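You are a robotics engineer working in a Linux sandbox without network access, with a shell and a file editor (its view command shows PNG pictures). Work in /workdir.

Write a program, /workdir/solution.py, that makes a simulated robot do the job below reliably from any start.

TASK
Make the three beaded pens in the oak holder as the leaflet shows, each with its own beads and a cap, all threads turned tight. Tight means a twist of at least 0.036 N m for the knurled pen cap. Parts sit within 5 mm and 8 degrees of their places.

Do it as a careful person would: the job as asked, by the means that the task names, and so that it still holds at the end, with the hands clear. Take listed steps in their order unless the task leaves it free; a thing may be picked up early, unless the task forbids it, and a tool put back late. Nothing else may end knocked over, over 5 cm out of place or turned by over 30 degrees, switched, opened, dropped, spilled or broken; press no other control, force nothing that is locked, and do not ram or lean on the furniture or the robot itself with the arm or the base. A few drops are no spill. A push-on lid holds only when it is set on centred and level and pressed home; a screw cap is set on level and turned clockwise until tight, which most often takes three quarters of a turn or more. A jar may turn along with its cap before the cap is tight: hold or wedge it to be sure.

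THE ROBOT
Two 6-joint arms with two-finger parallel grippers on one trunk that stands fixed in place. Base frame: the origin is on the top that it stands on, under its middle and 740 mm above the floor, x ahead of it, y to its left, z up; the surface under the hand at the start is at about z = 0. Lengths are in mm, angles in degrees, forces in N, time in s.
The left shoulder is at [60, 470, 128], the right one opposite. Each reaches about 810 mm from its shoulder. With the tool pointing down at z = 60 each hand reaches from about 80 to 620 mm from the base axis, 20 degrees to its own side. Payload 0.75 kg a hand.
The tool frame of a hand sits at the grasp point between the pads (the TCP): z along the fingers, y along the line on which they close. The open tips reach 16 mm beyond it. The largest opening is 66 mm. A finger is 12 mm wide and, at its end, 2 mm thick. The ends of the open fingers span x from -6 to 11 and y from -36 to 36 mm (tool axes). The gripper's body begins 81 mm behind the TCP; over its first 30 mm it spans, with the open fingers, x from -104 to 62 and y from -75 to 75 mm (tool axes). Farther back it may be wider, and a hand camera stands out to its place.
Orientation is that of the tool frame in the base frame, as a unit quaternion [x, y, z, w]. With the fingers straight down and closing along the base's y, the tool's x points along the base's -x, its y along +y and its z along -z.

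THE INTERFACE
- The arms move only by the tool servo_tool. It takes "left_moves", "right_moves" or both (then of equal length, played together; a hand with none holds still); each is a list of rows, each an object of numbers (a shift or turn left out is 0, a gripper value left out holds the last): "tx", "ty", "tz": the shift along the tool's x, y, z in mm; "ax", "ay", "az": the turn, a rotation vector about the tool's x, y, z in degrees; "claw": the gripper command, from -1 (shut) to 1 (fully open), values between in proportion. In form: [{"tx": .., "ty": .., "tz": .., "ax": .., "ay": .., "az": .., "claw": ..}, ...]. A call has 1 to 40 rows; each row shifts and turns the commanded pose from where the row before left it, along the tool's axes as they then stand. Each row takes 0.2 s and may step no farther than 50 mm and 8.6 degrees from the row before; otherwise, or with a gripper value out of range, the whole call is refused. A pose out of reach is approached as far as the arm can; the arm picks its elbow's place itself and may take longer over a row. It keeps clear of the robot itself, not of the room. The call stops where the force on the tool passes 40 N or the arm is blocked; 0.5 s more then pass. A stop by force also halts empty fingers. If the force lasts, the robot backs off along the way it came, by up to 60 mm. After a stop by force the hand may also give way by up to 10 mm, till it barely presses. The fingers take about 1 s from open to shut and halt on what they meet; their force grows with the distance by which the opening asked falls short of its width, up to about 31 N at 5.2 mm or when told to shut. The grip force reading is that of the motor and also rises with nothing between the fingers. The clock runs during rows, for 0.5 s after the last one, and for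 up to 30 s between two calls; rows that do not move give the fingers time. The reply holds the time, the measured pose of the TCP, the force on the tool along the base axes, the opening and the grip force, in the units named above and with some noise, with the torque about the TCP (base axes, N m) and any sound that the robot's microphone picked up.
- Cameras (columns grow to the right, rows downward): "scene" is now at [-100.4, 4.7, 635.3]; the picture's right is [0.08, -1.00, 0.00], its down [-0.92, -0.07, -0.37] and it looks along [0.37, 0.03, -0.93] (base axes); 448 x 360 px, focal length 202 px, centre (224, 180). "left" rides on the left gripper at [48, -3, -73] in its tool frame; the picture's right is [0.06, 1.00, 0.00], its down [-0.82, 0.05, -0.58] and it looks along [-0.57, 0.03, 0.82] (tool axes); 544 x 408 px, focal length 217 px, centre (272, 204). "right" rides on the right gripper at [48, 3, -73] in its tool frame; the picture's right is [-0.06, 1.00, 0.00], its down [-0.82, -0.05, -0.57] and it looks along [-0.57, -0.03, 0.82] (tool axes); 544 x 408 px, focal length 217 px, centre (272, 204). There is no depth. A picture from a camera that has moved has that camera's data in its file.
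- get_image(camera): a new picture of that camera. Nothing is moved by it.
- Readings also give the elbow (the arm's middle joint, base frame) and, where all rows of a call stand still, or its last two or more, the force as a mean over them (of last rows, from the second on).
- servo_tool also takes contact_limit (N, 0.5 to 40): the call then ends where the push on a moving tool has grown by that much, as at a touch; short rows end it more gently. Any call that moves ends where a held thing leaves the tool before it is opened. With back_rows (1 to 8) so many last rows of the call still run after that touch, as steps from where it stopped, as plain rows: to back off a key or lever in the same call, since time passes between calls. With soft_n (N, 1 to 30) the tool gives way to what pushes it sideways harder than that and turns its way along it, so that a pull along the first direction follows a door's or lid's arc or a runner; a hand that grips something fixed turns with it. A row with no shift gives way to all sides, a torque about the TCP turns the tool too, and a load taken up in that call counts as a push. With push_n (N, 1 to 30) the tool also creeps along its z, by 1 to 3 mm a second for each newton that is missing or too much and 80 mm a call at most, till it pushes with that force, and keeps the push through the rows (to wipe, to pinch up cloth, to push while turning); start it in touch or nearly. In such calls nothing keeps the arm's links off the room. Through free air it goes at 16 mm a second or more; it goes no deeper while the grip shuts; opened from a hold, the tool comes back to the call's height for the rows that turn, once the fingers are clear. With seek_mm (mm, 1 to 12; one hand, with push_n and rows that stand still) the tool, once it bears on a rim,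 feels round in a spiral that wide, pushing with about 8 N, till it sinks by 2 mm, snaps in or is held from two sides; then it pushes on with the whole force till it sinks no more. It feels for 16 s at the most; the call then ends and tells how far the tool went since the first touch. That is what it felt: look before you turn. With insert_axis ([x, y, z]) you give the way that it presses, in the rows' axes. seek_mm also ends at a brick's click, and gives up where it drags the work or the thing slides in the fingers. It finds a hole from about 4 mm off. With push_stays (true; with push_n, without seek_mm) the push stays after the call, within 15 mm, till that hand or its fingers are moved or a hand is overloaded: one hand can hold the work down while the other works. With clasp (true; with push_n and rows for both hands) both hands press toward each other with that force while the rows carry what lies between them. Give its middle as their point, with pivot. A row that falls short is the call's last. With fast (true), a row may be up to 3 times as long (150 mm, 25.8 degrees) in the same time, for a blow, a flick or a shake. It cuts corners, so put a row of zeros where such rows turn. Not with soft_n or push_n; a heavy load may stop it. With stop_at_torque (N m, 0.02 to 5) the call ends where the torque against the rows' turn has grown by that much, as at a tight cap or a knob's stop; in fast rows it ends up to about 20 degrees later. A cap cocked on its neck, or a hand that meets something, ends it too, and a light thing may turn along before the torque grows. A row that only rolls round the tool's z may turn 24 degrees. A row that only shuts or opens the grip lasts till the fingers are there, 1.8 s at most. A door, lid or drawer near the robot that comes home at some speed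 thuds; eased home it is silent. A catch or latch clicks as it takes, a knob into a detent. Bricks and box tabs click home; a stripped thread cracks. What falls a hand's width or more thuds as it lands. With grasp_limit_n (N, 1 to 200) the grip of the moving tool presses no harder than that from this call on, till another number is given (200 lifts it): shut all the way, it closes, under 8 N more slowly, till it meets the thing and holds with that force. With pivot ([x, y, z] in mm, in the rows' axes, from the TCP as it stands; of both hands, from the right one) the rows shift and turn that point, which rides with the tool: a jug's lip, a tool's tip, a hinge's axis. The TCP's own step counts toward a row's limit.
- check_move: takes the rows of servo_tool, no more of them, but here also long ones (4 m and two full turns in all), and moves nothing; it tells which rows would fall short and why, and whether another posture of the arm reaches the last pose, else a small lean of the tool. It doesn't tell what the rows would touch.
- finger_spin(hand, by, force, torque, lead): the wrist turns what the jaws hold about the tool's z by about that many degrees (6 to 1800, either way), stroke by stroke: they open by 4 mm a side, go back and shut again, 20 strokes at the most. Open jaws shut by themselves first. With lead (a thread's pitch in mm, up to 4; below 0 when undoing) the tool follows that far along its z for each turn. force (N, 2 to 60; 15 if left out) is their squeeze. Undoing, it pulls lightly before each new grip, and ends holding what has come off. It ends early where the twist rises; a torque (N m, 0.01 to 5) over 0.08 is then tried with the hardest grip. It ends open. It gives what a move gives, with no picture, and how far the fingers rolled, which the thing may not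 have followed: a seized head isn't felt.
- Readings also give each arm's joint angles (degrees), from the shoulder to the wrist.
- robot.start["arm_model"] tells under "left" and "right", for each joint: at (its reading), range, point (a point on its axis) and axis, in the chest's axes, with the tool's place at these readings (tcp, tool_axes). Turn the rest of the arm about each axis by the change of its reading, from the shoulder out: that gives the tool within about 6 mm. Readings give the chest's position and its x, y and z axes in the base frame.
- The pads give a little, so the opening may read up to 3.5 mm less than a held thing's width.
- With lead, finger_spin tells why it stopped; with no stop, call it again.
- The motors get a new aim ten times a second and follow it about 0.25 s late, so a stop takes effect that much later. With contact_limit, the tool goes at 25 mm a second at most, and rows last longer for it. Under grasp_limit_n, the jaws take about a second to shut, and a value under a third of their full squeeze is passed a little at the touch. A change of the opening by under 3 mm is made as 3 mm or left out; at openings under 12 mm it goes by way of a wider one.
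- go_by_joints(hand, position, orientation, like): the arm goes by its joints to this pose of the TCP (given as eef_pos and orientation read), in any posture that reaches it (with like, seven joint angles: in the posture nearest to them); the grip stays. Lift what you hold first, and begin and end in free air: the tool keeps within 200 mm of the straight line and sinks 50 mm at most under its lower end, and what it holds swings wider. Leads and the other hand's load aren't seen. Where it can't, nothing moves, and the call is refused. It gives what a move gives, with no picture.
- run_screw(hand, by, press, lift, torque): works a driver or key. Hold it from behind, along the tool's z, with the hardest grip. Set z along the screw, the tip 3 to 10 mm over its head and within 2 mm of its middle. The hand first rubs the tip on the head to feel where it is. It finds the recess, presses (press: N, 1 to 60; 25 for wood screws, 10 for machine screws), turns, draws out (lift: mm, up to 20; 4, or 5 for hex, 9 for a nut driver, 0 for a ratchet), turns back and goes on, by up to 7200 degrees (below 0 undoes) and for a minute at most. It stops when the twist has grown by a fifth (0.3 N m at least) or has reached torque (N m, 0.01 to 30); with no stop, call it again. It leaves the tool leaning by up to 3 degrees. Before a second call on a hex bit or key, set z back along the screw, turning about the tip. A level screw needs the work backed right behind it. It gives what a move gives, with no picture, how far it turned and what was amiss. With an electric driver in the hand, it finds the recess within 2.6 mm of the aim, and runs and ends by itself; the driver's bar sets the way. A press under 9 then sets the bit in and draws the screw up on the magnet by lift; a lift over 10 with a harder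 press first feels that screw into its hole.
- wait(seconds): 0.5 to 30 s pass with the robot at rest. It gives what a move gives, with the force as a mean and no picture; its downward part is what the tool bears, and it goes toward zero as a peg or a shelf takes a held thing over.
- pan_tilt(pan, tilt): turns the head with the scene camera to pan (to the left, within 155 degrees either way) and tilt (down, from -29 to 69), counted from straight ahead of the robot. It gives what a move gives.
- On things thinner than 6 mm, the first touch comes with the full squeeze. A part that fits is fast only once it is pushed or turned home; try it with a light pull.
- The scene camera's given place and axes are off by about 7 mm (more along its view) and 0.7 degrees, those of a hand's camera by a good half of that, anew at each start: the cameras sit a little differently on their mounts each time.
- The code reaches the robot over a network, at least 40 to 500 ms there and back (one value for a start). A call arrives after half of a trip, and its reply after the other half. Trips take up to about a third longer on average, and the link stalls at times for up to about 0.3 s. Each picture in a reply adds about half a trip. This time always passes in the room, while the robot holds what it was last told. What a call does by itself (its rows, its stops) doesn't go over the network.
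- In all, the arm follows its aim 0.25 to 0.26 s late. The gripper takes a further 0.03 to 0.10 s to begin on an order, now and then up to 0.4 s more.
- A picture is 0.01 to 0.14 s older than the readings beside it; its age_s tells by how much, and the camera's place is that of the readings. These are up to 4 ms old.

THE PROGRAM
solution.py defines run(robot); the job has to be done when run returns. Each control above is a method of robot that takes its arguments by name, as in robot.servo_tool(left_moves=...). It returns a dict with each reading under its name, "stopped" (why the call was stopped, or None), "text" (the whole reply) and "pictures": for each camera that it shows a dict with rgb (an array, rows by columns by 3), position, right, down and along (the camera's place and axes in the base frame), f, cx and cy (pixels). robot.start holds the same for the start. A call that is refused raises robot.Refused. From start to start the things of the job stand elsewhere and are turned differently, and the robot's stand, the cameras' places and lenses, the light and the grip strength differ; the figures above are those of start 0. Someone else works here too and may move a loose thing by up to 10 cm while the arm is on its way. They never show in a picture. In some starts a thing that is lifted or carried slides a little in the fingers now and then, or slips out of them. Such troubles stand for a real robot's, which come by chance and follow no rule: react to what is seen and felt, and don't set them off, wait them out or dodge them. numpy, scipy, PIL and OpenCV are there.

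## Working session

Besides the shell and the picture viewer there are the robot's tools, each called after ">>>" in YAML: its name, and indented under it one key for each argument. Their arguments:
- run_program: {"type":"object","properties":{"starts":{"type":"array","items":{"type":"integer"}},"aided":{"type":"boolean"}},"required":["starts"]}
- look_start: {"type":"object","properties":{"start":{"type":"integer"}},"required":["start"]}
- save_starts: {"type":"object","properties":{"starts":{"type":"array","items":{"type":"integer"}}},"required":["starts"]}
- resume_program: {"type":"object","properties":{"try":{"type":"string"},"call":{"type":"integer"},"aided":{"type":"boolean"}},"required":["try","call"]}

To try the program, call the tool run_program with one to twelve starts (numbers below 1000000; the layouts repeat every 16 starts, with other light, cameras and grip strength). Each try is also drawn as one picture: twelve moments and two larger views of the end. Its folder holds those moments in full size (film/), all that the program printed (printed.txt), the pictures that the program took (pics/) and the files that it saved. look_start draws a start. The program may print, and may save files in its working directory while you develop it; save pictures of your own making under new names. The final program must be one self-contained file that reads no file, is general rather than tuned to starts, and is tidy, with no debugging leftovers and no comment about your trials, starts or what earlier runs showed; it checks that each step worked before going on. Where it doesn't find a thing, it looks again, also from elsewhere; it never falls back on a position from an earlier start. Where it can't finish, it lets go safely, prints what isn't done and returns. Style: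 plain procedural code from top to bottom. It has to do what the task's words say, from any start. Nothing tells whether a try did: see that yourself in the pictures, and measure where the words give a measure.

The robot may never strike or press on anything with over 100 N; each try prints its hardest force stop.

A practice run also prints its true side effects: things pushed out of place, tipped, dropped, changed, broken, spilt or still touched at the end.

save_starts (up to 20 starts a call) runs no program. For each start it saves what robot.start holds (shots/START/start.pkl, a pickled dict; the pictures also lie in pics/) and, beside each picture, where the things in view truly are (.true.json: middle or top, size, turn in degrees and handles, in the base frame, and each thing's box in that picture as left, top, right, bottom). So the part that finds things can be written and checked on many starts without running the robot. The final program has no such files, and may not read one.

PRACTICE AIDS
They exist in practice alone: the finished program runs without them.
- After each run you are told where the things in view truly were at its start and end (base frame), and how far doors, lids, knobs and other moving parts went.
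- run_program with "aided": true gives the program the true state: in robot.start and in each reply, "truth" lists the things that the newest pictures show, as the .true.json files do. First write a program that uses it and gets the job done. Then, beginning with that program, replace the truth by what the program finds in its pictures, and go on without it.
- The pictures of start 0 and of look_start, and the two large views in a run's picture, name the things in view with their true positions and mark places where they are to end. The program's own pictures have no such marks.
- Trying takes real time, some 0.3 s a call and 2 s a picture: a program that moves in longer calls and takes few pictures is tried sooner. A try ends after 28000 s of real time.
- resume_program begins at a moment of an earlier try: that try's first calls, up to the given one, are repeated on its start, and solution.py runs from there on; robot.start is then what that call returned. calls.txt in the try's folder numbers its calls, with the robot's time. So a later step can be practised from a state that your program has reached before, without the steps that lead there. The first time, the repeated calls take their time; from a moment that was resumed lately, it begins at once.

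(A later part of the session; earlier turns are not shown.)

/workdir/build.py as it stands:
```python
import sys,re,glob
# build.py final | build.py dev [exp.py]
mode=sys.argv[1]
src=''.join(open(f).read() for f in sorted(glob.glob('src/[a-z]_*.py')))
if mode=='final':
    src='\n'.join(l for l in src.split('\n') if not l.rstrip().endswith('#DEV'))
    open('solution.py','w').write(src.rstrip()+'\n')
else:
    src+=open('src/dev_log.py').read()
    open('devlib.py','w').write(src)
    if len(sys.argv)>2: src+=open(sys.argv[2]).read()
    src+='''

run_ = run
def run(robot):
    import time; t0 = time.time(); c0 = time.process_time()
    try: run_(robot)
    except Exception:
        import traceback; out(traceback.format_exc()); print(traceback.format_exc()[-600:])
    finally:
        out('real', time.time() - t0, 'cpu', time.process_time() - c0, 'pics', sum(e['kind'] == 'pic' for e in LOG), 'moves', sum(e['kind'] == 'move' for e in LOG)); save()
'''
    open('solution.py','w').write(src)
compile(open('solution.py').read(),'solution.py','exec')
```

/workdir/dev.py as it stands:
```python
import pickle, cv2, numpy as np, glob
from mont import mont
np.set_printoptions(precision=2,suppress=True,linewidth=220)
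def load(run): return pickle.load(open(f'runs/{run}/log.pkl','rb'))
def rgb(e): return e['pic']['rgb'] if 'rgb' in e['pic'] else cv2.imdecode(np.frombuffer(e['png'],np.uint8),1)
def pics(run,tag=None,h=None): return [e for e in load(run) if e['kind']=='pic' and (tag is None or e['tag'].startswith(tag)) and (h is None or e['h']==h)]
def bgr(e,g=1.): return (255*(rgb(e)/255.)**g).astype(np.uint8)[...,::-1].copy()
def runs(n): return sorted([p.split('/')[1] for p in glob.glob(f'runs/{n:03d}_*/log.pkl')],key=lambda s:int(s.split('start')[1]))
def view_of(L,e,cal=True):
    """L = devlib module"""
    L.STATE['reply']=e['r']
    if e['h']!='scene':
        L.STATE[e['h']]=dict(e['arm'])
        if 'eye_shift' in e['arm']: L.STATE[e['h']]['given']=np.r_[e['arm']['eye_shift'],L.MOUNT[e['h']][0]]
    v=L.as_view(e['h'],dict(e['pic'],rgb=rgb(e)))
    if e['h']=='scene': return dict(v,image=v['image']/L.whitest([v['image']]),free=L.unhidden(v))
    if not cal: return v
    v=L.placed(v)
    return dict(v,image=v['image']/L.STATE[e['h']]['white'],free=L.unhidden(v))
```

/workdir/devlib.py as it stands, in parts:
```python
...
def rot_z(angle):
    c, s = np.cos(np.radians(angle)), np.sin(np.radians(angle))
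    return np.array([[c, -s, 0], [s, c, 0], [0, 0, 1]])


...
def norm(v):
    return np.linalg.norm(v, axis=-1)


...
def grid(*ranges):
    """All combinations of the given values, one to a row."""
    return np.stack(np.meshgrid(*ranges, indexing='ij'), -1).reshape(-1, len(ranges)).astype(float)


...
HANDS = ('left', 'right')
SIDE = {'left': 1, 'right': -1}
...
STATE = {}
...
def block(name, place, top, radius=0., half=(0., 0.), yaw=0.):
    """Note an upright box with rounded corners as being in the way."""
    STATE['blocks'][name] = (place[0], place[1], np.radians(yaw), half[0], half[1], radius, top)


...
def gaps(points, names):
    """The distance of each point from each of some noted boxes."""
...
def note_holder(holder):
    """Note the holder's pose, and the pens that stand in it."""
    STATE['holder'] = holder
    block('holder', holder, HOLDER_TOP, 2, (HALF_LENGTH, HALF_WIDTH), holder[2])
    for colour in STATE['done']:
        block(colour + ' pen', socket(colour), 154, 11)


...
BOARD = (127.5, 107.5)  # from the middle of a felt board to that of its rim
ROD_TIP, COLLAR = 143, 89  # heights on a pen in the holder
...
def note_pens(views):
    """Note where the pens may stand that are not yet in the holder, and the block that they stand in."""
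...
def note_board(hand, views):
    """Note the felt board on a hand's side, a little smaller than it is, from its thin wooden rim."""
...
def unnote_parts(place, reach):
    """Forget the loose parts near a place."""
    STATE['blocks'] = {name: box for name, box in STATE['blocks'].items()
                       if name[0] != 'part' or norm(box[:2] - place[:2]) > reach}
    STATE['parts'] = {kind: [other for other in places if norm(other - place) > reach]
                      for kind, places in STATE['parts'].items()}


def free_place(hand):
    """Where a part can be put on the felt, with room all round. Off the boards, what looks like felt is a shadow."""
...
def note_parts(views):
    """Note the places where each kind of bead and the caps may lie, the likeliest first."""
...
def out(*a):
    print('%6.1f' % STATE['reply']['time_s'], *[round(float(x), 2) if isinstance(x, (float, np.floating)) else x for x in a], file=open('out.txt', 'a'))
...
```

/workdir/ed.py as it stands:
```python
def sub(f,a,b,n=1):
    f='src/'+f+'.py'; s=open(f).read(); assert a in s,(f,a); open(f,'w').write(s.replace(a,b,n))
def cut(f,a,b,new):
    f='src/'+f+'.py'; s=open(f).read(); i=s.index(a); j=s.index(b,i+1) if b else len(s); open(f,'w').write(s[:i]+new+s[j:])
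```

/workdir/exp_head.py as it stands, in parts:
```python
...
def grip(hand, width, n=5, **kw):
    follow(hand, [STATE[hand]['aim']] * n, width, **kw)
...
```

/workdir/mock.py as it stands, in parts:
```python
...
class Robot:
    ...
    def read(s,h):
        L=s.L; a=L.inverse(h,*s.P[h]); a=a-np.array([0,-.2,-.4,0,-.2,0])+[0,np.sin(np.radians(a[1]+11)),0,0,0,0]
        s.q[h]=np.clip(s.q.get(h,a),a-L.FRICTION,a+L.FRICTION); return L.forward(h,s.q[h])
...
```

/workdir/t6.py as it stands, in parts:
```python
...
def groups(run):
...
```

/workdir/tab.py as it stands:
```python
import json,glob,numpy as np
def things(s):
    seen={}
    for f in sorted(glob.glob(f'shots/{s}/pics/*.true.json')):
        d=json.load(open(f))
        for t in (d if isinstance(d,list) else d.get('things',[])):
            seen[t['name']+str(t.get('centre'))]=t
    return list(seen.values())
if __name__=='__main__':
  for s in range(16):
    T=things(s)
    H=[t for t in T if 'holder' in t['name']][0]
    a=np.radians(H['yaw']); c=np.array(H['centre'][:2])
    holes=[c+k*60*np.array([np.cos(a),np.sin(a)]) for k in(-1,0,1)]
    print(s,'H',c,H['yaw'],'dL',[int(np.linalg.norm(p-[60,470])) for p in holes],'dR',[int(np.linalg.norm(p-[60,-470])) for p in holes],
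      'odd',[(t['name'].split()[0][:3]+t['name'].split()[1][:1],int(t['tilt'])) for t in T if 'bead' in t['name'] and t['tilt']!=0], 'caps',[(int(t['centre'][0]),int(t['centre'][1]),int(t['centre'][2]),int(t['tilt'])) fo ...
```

```bash
cd /workdir && cat > t85.py <<'E'
import re,glob,numpy as np
import devlib as L
np.set_printoptions(precision=1,suppress=True,linewidth=200)
PINS=L.grid([-70,0,70],[-83,-28,28,83],[0])
n=0
for f in sorted(glob.glob('runs/04[0-5]_*/out.txt'))+sorted(glob.glob('runs/03[5-9]_*/out.txt')):
    pins=None
    lines=open(f).read().split('\n')
    for i,l in enumerate(lines):
        m=re.search(r'board right ([\d.]+) \[ *([-\d.]+) +([-\d.]+) +[-\d. ]+\] ([-\d.]+)',l)
        if m:
            sc,x,y,yaw=map(float,m.groups()); pins=PINS@L.rot_z(yaw).T+[x,y,0]
        m=re.search(r'examine (\w+) \[([^\]]+)\]',l)
        if m: kind=m.group(1); c=np.array(m.group(2).split(),float)
        m=re.search(r'hover .* grip \[([^\]]+)\]',l)
        if m and pins is not None and kind!='cap':
            g=np.array(m.group(1).split(),float); n+=1
            d=(pins-c*[1,1,0])@L.rot_z(g[1]); k=L.norm(d).argmin()
            if L.norm(d[k])<25: print(f[5:-8],l[:6],kind,'pin at',d[k][:2],'lean',g[2],'|',' '.join(x[7:] for x in lines[i+1:i+4] if 'grip' in x or 'TROUBLE' in x))
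print(n)
E
python t85.py
```

```text
042_start21  359.9 purple pin at [  9.9 -14.7] lean 29.0 | grip round 16.8 height 0.47
042_start26  379.1 purple pin at [1.1 0.2] lean 36.0 | grip round 16.8 height -0.68
042_start37  345.8 purple pin at [  9.2 -13.4] lean 29.0 | grip round 16.8 height -1.33
042_start37  976.4 blue pin at [-16.6  16.9] lean 29.0 | grip cube 15.2 height 0.84
042_start42  320.4 purple pin at [-0.5  0.5] lean 36.0 | grip round 16.8 height -1.1
042_start53  341.4 purple pin at [16.4  3. ] lean 29.0 | grip round 17.0 height 0.62
042_start53  439.8 yellow pin at [-13.9 -17.6] lean 29.0 | grip cube 15.1 height -0.83
042_start58  310.7 purple pin at [-0.1  0.9] lean 36.0 | grip round 16.6 height 0.54
043_start100  351.4 purple pin at [-3.5 19.9] lean 29.0 | grip round 17.0 height -0.94
043_start100  807.6 pink pin at [ 1.2 16.5] lean 29.0 | grip round 16.6 height -0.34
043_start102  659.8 red pin at [ 6.4 -8.7] lean 38.0 | grip faceted 18.7 height -0.13
043_start102  691.6 red pin at [-9.7 -2.2] lean 29.0 | grip faceted 16.1 height 0.82
043_start103  518.7 yellow pin at [-3.9  9.1] lean 29.0 | grip cube 15.6 height 0.13
043_start103  779.6 red pin at [ -2.3 -16.5] lean 29.0 | grip faceted 16.1 height -0.81
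043_start105  352.3 purple pin at [-13.6 -17.9] lean 29.0 | grip round 16.7 height 0.15
043_start105  819.5 orange pin at [  0.1 -18.4] lean 29.0 | grip faceted 15.6 height -0.78
043_start105 1195.9 orange pin at [ 17.  -17.6] lean 38.0 | grip faceted 18.4 height -0.11
043_start105 1228.7 orange pin at [ 17.2 -14.8] lean 29.0 | grip faceted 16.3 height 0.51
043_start106  376.1 purple pin at [-0.8  0.5] lean 36.0 | grip round 16.8 height -0.33
043_start109 1024.2 black pin at [-18.6  -6.9] lean 29.0 | grip round 16.8 height 0.17
043_start110  829.8 orange pin at [-0.2 -0.3] lean 29.0 | grip faceted 16.2 height -0.29
043_start26  367.8 purple pin at [ 1.1 -1.1] lean 36.0 | grip round 17.1 height 0.26
043_start96  676.9 black pin at [-19.7  -2.6] lean 29.0 | grip round 16.9 height -0.87
045_start113  839.6 black pin at [-17.1   9.5] lean 29.0 | grip round 17.0 height -0.19
045_start116  369.0 purple pin at [-6.7 20. ] lean 29.0 | grip round 16.6 height -0.04
045_start116  909.9 blue pin at [-7.2 16.8] lean 29.0 | grip cube 15.1 height 0.24
045_start118  698.5 red pin at [-1.3 -9.1] lean 38.0 | grip faceted 18.7 height -0.5
045_start118  749.6 red pin at [-1.6 -8.4] lean 38.0 | grip faceted 18.5 height -0.72
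045_start118  780.6 red pin at [ -0.2 -10.1] lean 29.0 | grip faceted 16.2 height -1.15
045_start119  472.2 yellow pin at [14.1 18.5] lean 29.0 | grip cube 15.0 height 1.38
045_start120  635.4 pink pin at [-7.4 10.1] lean 29.0 | grip round 16.8 height 1.17
045_start121  352.9 purple pin at [-11.2 -20.6] lean 29.0 | grip round 16.6 height -0.9
045_start121  848.5 orange pin at [13.4 -3.8] lean 29.0 | grip faceted 16.0 height -0.14
045_start121 1020.5 blue pin at [ 6.1 -6.5] lean 29.0 | grip cube 15.0 height -0.89
045_start127  710.3 orange pin at [8.3 2.1] lean 29.0 | grip faceted 18.6 height 0.6
045_start127  738.2 orange pin at [-7.8  3.4] lean 29.0 | grip faceted 16.3 height 0.15
045_start61 1149.5 black pin at [-20.3  -0.1] lean 29.0 | grip round 16.9 height -0.32
045_start70  634.5 red pin at [-0.7  9.5] lean 38.0 | grip faceted 18.7 height -0.33
045_start70  662.5 red pin at [ 3.8 10.1] lean 29.0 | grip faceted 16.2 height 0.06
035_start18  811.9 orange pin at [ 2.8 22.7] lean 29.0 | grip faceted 16.3 height -0.96
035_start20  407.7 purple pin at [-6.  20.2] lean 29.0 | grip round 17.1 height -0.18
035_start20 1195.6 blue pin at [-19.2   8.8] lean 29.0 | grip cube 15.2 height -0.27
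035_start21  351.6 purple pin at [16.9  5.9] lean 29.0 | grip round 16.8 height -0.34
035_start21  448.6 yellow pin at [-11.5 -15.7] lean 29.0 | grip cube 15.2 height 0.81
035_start22  586.9 red pin at [3.7 6.6] lean 38.0 | grip faceted 16.2 height -0.16
035_start22  613.0 red pin at [-6.7  0.1] lean 29.0 | grip faceted 16.1 height -0.67
035_start25  395.7 purple pin at [-15.2 -16.5] lean 29.0 | grip round 16.7 height -0.55
035_start25 1099.6 orange pin at [17.2  8.7] lean 29.0 | grip faceted 16.2 height -0.82
035_start25 1292.1 blue pin at [ -7.6 -20.4] lean 29.0 | grip cube 15.1 height -0.71
035_start26  373.1 purple pin at [0.6 0.2] lean 36.0 | grip round 16.8 height 0.93
035_start27  533.7 yellow pin at [24.3  0.9] lean 29.0 | grip cube 15.2 height 1.49
035_start29  359.5 purple pin at [ 8.6 19.5] lean 29.0 | grip round 16.8 height -0.21
035_start29  905.8 black pin at [-20.   -7.7] lean 29.0 | grip round 17.0 height -0.45
035_start30 1507.0 orange pin at [-0.3 -0.7] lean 29.0 | grip faceted 16.1 height -0.14
036_start16  700.9 black pin at [-21.3   0.2] lean 29.0 | grip round 17.0 height 0.38
036_start16  855.9 blue pin at [15.5  4.7] lean 29.0 | grip cube 15.2 height -0.11
036_start17  832.5 black pin at [-20.3   3.6] lean 29.0 | grip round 16.7 height 0.1
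036_start21  357.5 purple pin at [-11.1  13.8] lean 29.0 | grip round 16.8 height -0.93
036_start23  531.3 yellow pin at [-15.8   7.6] lean 29.0 | grip cube 15.0 height -0.14
036_start23  779.0 red pin at [-16.2 -14.3] lean 29.0 | grip faceted 16.1 height -0.35
036_start24  871.2 red pin at [11.6 -5.9] lean 29.0 | grip faceted 16.3 height 0.47
036_start24  923.3 pink pin at [-7.8 13.7] lean 29.0 | grip round 17.1 height 0.82
036_start24 1280.5 blue pin at [19.2  1.9] lean 38.0 | grip cube 15.2 height 0.71
036_start28  566.2 white pin at [19.9  6.9] lean 29.0 | grip cube 15.0 height -0.39
036_start36  361.4 purple pin at [-5.8 18.9] lean 29.0 | grip round 16.8 height -0.69
036_start36  894.4 blue pin at [-19.6   7.3] lean 29.0 | grip cube 15.1 height -0.71
036_start38  657.8 red pin at [-19.6   9.4] lean 29.0 | grip faceted 16.2 height -0.56
036_start41  357.2 purple pin at [-14.6 -18.5] lean 29.0 | grip round 16.8 height -0.19
036_start41  741.1 orange pin at [9.7 2.8] lean 29.0 | grip faceted 16.2 height 0.41
036_start41  920.2 blue pin at [ 9.6 -5.4] lean 29.0 | grip cube 15.1 height -1.04
036_start45  378.7 purple pin at [ 8.8 20. ] lean 29.0 | grip round 17.0 height -0.63
036_start45 1061.0 black pin at [-19.6  -4.6] lean 29.0 | grip round 17.0 height 1.17
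037_start32  995.6 black pin at [-20.1   0.5] lean 29.0 | grip round 16.9 height -0.39
037_start33  742.9 black pin at [-19.    5.3] lean 29.0 | grip round 16.7 height 0.41
037_start34  699.7 orange pin at [-19.1  13.3] lean 29.0 | grip faceted 16.3 height -0.86
037_start37  343.3 purple pin at [  8.2 -14.4] lean 29.0 | grip round 17.0 height 0.03
037_start37  932.9 black pin at [ 9.3 10.7] lean 29.0 | grip round 17.0 height 0.4
037_start39  547.7 yellow pin at [-9.3 -6. ] lean 29.0 | grip cube 15.2 height -0.24
037_start39  828.4 red pin at [-11.7  -2.6] lean 29.0 | grip faceted 16.3 height 0.27
037_start40  392.0 purple pin at [ 2.  22.3] lean 29.0 | grip round 16.8 height 0.72
037_start40  691.1 pink pin at [-8.3  9.9] lean 29.0 | grip round 17.1 height 0.36
037_start40  916.9 blue pin at [-15.6 -13.6] lean 29.0 | grip cube 15.4 height 0.25
037_start42  326.9 purple pin at [0.5 0.7] lean 36.0 | grip round 16.8 height -0.38
037_start44  710.0 white pin at [18.3  0.8] lean 38.0 | grip cube 15.3 height 0.11
037_start44  735.8 white pin at [-14.1 -16.5] lean 29.0 | grip cube 15.3 height -0.1
037_start46  890.7 orange pin at [-0.5 -0.3] lean 29.0 | grip faceted 16.2 height 0.53
037_start47  834.2 orange pin at [ 5.5 19.4] lean 29.0 | grip faceted 16.2 height 0.16
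684
```

```bash
cd /workdir && cp -r src tmp/src_045 && python - <<'E'
from ed import sub
sub('a_arm',"load=np.zeros((0, 3)), origin=None)\n    for hand","load=np.zeros((0, 3)), origin=None, pins=np.zeros((0, 3)))\n    for hand")
sub('e_survey',"ROD_TIP, COLLAR =","PINS = grid([-70, 0, 70], [-83, -28, 28, 83], [0])  # from the middle of a board that has them\nROD_TIP, COLLAR =")
sub('e_survey','''        block(hand + ' board', place, 8, 0, BOARD, yaw)
''','''        block(hand + ' board', place, 8, 0, BOARD, yaw)
        STATE[hand]['pins'] = place + PINS @ rot_z(yaw).T


def pin_gaps(places):
    """How far each of some places is from the nearest one at which a board may have a pin."""
    pins = np.concatenate([STATE[hand]['pins'] for hand in HANDS])
    return norm(places[:, None, :2] - pins[:, :2]).min(1, initial=100)
''')
sub('e_survey','''    return places[np.argmax(np.minimum(room, 60) + 100 * felt - norm(places - [310, 260 * SIDE[hand], 16]) / 6)]
''','''    room = np.minimum(room, 60) + 2 * np.minimum(pin_gaps(places), 30)
    return places[np.argmax(room + 100 * felt - norm(places - [310, 260 * SIDE[hand], 16]) / 6)]
''')
sub('f_pick','''def grip_yaws(part):''','''def pinches(part, yaw):
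    """Whether the fingers would clamp a pin against a bead, and so lift the board with it."""
    return part['kind'] != 'cap' and pin_gaps(part['centre'] + grid([0], [-10, 10], [0]) @ rot_z(yaw).T).min() < 6


def grip_yaws(part):''')
sub('f_pick','''    centre = part['centre']
    unnote_parts(centre, 14)
''','''    centre, grips = part['centre'], [grip for grip in grips if not pinches(part, grip[1])]
    unnote_parts(centre, 14)
''')
E
python build.py dev exp.py; cat exp.py; cat mock.py | head -60; ls t7*.py; grep -l free_place t*.py
```

```text
"""kinematic stand-in for catching slips of the pen: calibration is skipped"""
import pickle, numpy as np, importlib, sys
from scipy.spatial.transform import Rotation as Ro
from tab import things
class Robot:
    def __init__(s,L,n):
        s.L=L; s.start=pickle.load(open(f'shots/{n}/start.pkl','rb')); s.r=dict(s.start); s.T=things(n); s.P={}
        for h in L.HANDS: s.P[h]=[np.array(s.r[h+'_eef_pos']),Ro.from_quat(s.r[h+'_orientation']).as_matrix()]
    def read(s,h):
        L=s.L; a=L.inverse(h,*s.P[h]); a=a-np.array([0,-.2,-.4,0,-.2,0])+[0,np.sin(np.radians(a[1]+11)),0,0,0,0]
        s.q[h]=np.clip(s.q.get(h,a),a-L.FRICTION,a+L.FRICTION); return L.forward(h,s.q[h])
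    q={}
    def rep(s):
        for h in s.L.HANDS:
            p,R=s.read(h); s.r[h+'_eef_pos']=p; s.r[h+'_orientation']=Ro.from_matrix(R).as_quat()
        return dict(s.r,text='time_s')
    def go_by_joints(s,hand,position,orientation,like=None): s.P[hand]=[np.array(position),Ro.from_quat(orientation).as_matrix()]; return s.rep()
    def pan_tilt(s,**k): return s.rep()
    n=0
    def wait(s,**k):
        s.n+=1; n=len(list(s.L.STATE['strokes'].values())[-1]); s.r['left_torque']=s.r['right_torque']=[0,0,.1+.15*(sum(a for a,t in list(s.L.STATE['strokes'].values())[-1])>1000)]; return s.rep()
    class Refused(Exception): pass
    def servo_tool(s,**k):
        S=list(s.L.STATE['strokes'].values()); s.r['left_torque']=s.r['right_torque']=[0,0,.1+.15*(bool(S) and sum(a for a,t in S[-1])>1000)]
        for h in s.L.HANDS:
            for w in k.get(h+'_moves',[]):
                t=np.array([w['tx'],w['ty'],w['tz']]); a=np.array([w['ax'],w['ay'],w['az']]); assert np.linalg.norm(t)<=50 and (np.linalg.norm(a)<=8.6 or np.abs(np.r_[t,a[:2]]).max()<1e-5),w
                s.P[h]=[s.P[h][0]+s.P[h][1]@t,s.P[h][1]@s.L.turn(a)]; s.r['time_s']+=.2; s.read(h)
                if 'claw' in w: s.r[h+'_opening']=33*(w['claw']+1)
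        return s.rep()
    def get_image(s,camera):
        p=dict(s.start['pictures'][camera])
        if camera!='scene':
            P,R=s.read(camera); m=s.L.MOUNT[camera]; A=R@m[1]; p.update(position=P+R@m[0],right=A[:,0],down=A[:,1],along=A[:,2])
        return dict(pictures={camera:p},truth=s.T)
import os
SHOW=os.environ.get('SHOW','tight,TROUBLE').split(',')
def go(n):
    import solution as L; importlib.reload(L); r=Robot(L,n); H=[t for t in r.T if 'holder' in t['name']][0]
    def adjust(views,holder):
        for h in L.HANDS: L.STATE[h].update(white=np.float32([200,200,200]),spread=np.zeros(3),eye=L.MOUNT[h][0],eye_axes=L.MOUNT[h][1],given=np.r_[0,0,0,L.MOUNT[h][0]])
        return np.array([*H['centre'][:2],H['yaw']]),.4,100
    def T(kind): return [t for t in r.T if (t['name'].startswith(kind) and t['name'].endswith('bead')) or (kind=='cap' and t['name'].endswith('cap'))]
    pens={t['name'].split()[0]:np.array([*t['centre'][:2],0.]) for t in r.T if t['name'].endswith('pen blank')}
    for k,c in enumerate(L.DESIGN): pens.setdefault(c,np.array([380.,200+60*k,0]))
    def barrel_shows(views,c,places): return np.exp(-L.norm(places[:,:2]-pens[c][:2])/20)
    def note_parts(views):
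        L.STATE['parts']={k:[np.array(t['centre'],float) for t in T(k)] or [np.array([300.,-250,16])] for k in L.SHAPES}
        L.STATE['parts']['cap']=[np.array(t['centre'],float) for t in T('cap')]+[np.array([250.,250+40*k,16]) for k in range(3)]
        L.STATE['felt']=np.c_[L.FIELD[::4,::4].reshape(-1,3),np.ones(116*240)]
        for k,P in L.STATE['parts'].items():
            for p in P[:3]: L.note_part(p)
    def examine(hand,kind,near,orig=L.examine):
        part=orig(hand,kind,near); t=[t for t in T(kind) if L.norm(t['centre']-near)<3]
        if t:
            t=t[0]; part['axes']=L.rot_z(t['yaw'])
            if t['tilt'] not in (0,180) and not t.get('up'):
                t['up']=1; part['up']=L.rot_z(t['yaw']-90*(kind!='cap'))@L.rot_y(min(t['tilt'],180-t['tilt']))[:,2]; kind=='cap' or L.lying_hole(hand,part,[])
        return part
    L.barrel_shows=barrel_shows; L.note_parts=note_parts; L.examine=examine; L.fit_holder=lambda v,h:(L.STATE['holder'],60); L.spot_holder=lambda v,n,s,y:np.array([*H['centre'][:2],H['yaw']])
t7.py
t70.py
t71.py
t72.py
t73.py
t74.py
t75.py
t76.py
t77.py
t76.py
```

```bash
cd /workdir && cat t76.py; cat > t86.py <<'E'
import sys
from dev import *
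import devlib as L
L.out=lambda *a:None
ims=[]
for run in sys.argv[1:]:
    P=[e for e in pics(run,'survey') if e['r']['time_s']<200 and 'look_down' in e['by']]
    V=[view_of(L,e) for e in P]
    L.STATE.update(blocks={},parts={},failed=[],done={},truth=[])
    for h in L.HANDS: L.STATE[h]['pins']=np.zeros((0,3))
    L.STATE['holder']=P[-1]['holder']; L.note_holder(P[-1]['holder'])
    L.STATE['blocks']['clutter 0']=(-200,0,0,10,10,0,10)
    for h in L.HANDS: L.note_board(h,V)
    L.note_pens(V); L.note_parts(V)
    o=[]
    for h in L.HANDS:
        p=L.free_place(h)
        room=L.gaps(p[None]*[1,1,0],[n for n in L.STATE['blocks'] if n not in L.BOARDS]).min()
        rim=L.gaps(p[None]-50*L.UP,[h+' board']).min()
        o.append((p[:2],round(room),round(L.pin_gaps(p[None])[0]),round(rim)))
    print(run,o,flush=True)
E
python t86.py 045_start70 045_start118 045_start60 045_start61 045_start113 045_start115 045_start116 045_start119 045_start120 045_start121 045_start124 045_start127
```

```text
"""free_place on the survey pictures of final runs, old against new"""
import off,numpy as np,sys,subprocess
np.set_printoptions(precision=0,suppress=True,linewidth=200)
for src in ('tmp/final_044.py','tmp/final_try.py'):
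  S=off.load(src)
  for run,h in (('044_start70',[370,-7,61]),('044_start60',[327,53,-23])):
    off.calib(S,run,h); S.note_holder(S.STATE['holder'])
    for hand in S.HANDS:
        S.block(hand+' shoulder',S.SHOULDER[hand],190,114); S.block(hand+' foot',S.SHOULDER[hand],190,104)
    P=[p for p in off.pics(run) if p[0]>0 and p[1]!='scene'][18:34]
    vs=[off.view(S,run,n,66) for n,_,_ in P]
    vs=[v for v in vs if v['place'][2]>200]
    for hand in S.HANDS: S.note_board(hand,vs)
    S.note_pens(vs); S.note_parts(vs)
    print(src,run,len(vs),[S.free_place(hand) for hand in S.HANDS],[np.array(S.STATE['blocks'][b][:2]) for b in S.BOARDS])
045_start70 [(array([240., 240.]), 62, 36, -26), (array([ 380., -360.]), 61, 34, -26)]
045_start118 [(array([250., 235.]), 68, 32, -36), (array([ 330., -335.]), 60, 30, -42)]
045_start60 [(array([225., 240.]), 123, 34, -21), (array([ 305., -265.]), 61, 34, -28)]
045_start61 [(array([255., 225.]), 102, 30, -42), (array([ 310., -305.]), 61, 31, -32)]
045_start113 [(array([275., 230.]), 81, 35, -42), (array([ 340., -310.]), 60, 34, -26)]
045_start115 [(array([270., 220.]), 68, 31, -32), (array([ 330., -290.]), 58, 34, -22)]
045_start116 [(array([260., 230.]), 73, 34, -23), (array([ 390., -310.]), 62, 34, -25)]
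045_start119 [(array([265., 230.]), 67, 32, -25), (array([ 245., -255.]), 62, 34, -24)]
045_start120 [(array([320., 260.]), 53, 29, -32), (array([ 310., -255.]), 56, 36, -34)]
045_start121 [(array([240., 260.]), 62, 30, -28), (array([ 240., -295.]), 63, 30, -28)]
045_start124 [(array([225., 240.]), 123, 33, -22), (array([ 310., -260.]), 60, 30, -34)]
045_start127 [(array([240., 245.]), 125, 37, -21), (array([ 370., -270.]), 70, 30, -20)]
```

```bash
cd /workdir && timeout 500 python mock.py 6 2>&1 | tail -8; python build.py final && grep -nE "\bout\(|tag\(|log_|DEV|truth|pickle|open\(" solution.py; awk 'length>130' solution.py; wc -l solution.py; cp solution.py tmp/final_046.py; python -m pyflakes solution.py 2>&1 | head
```

```text
the right hand has no way to [ 194. -384.    8.]
TROUBLE in choose the right hand has no way to [ 194. -384.    8.]
no pink part was found
TROUBLE in put_on no pink part was found
no orange part was found
TROUBLE in put_on no orange part was found
All three pens are beaded, and their caps are tight.
6 time 1552 {'pink': 3, 'teal': 3, 'purple': 3}
1761 solution.py
python3.13: No module named pyflakes
```

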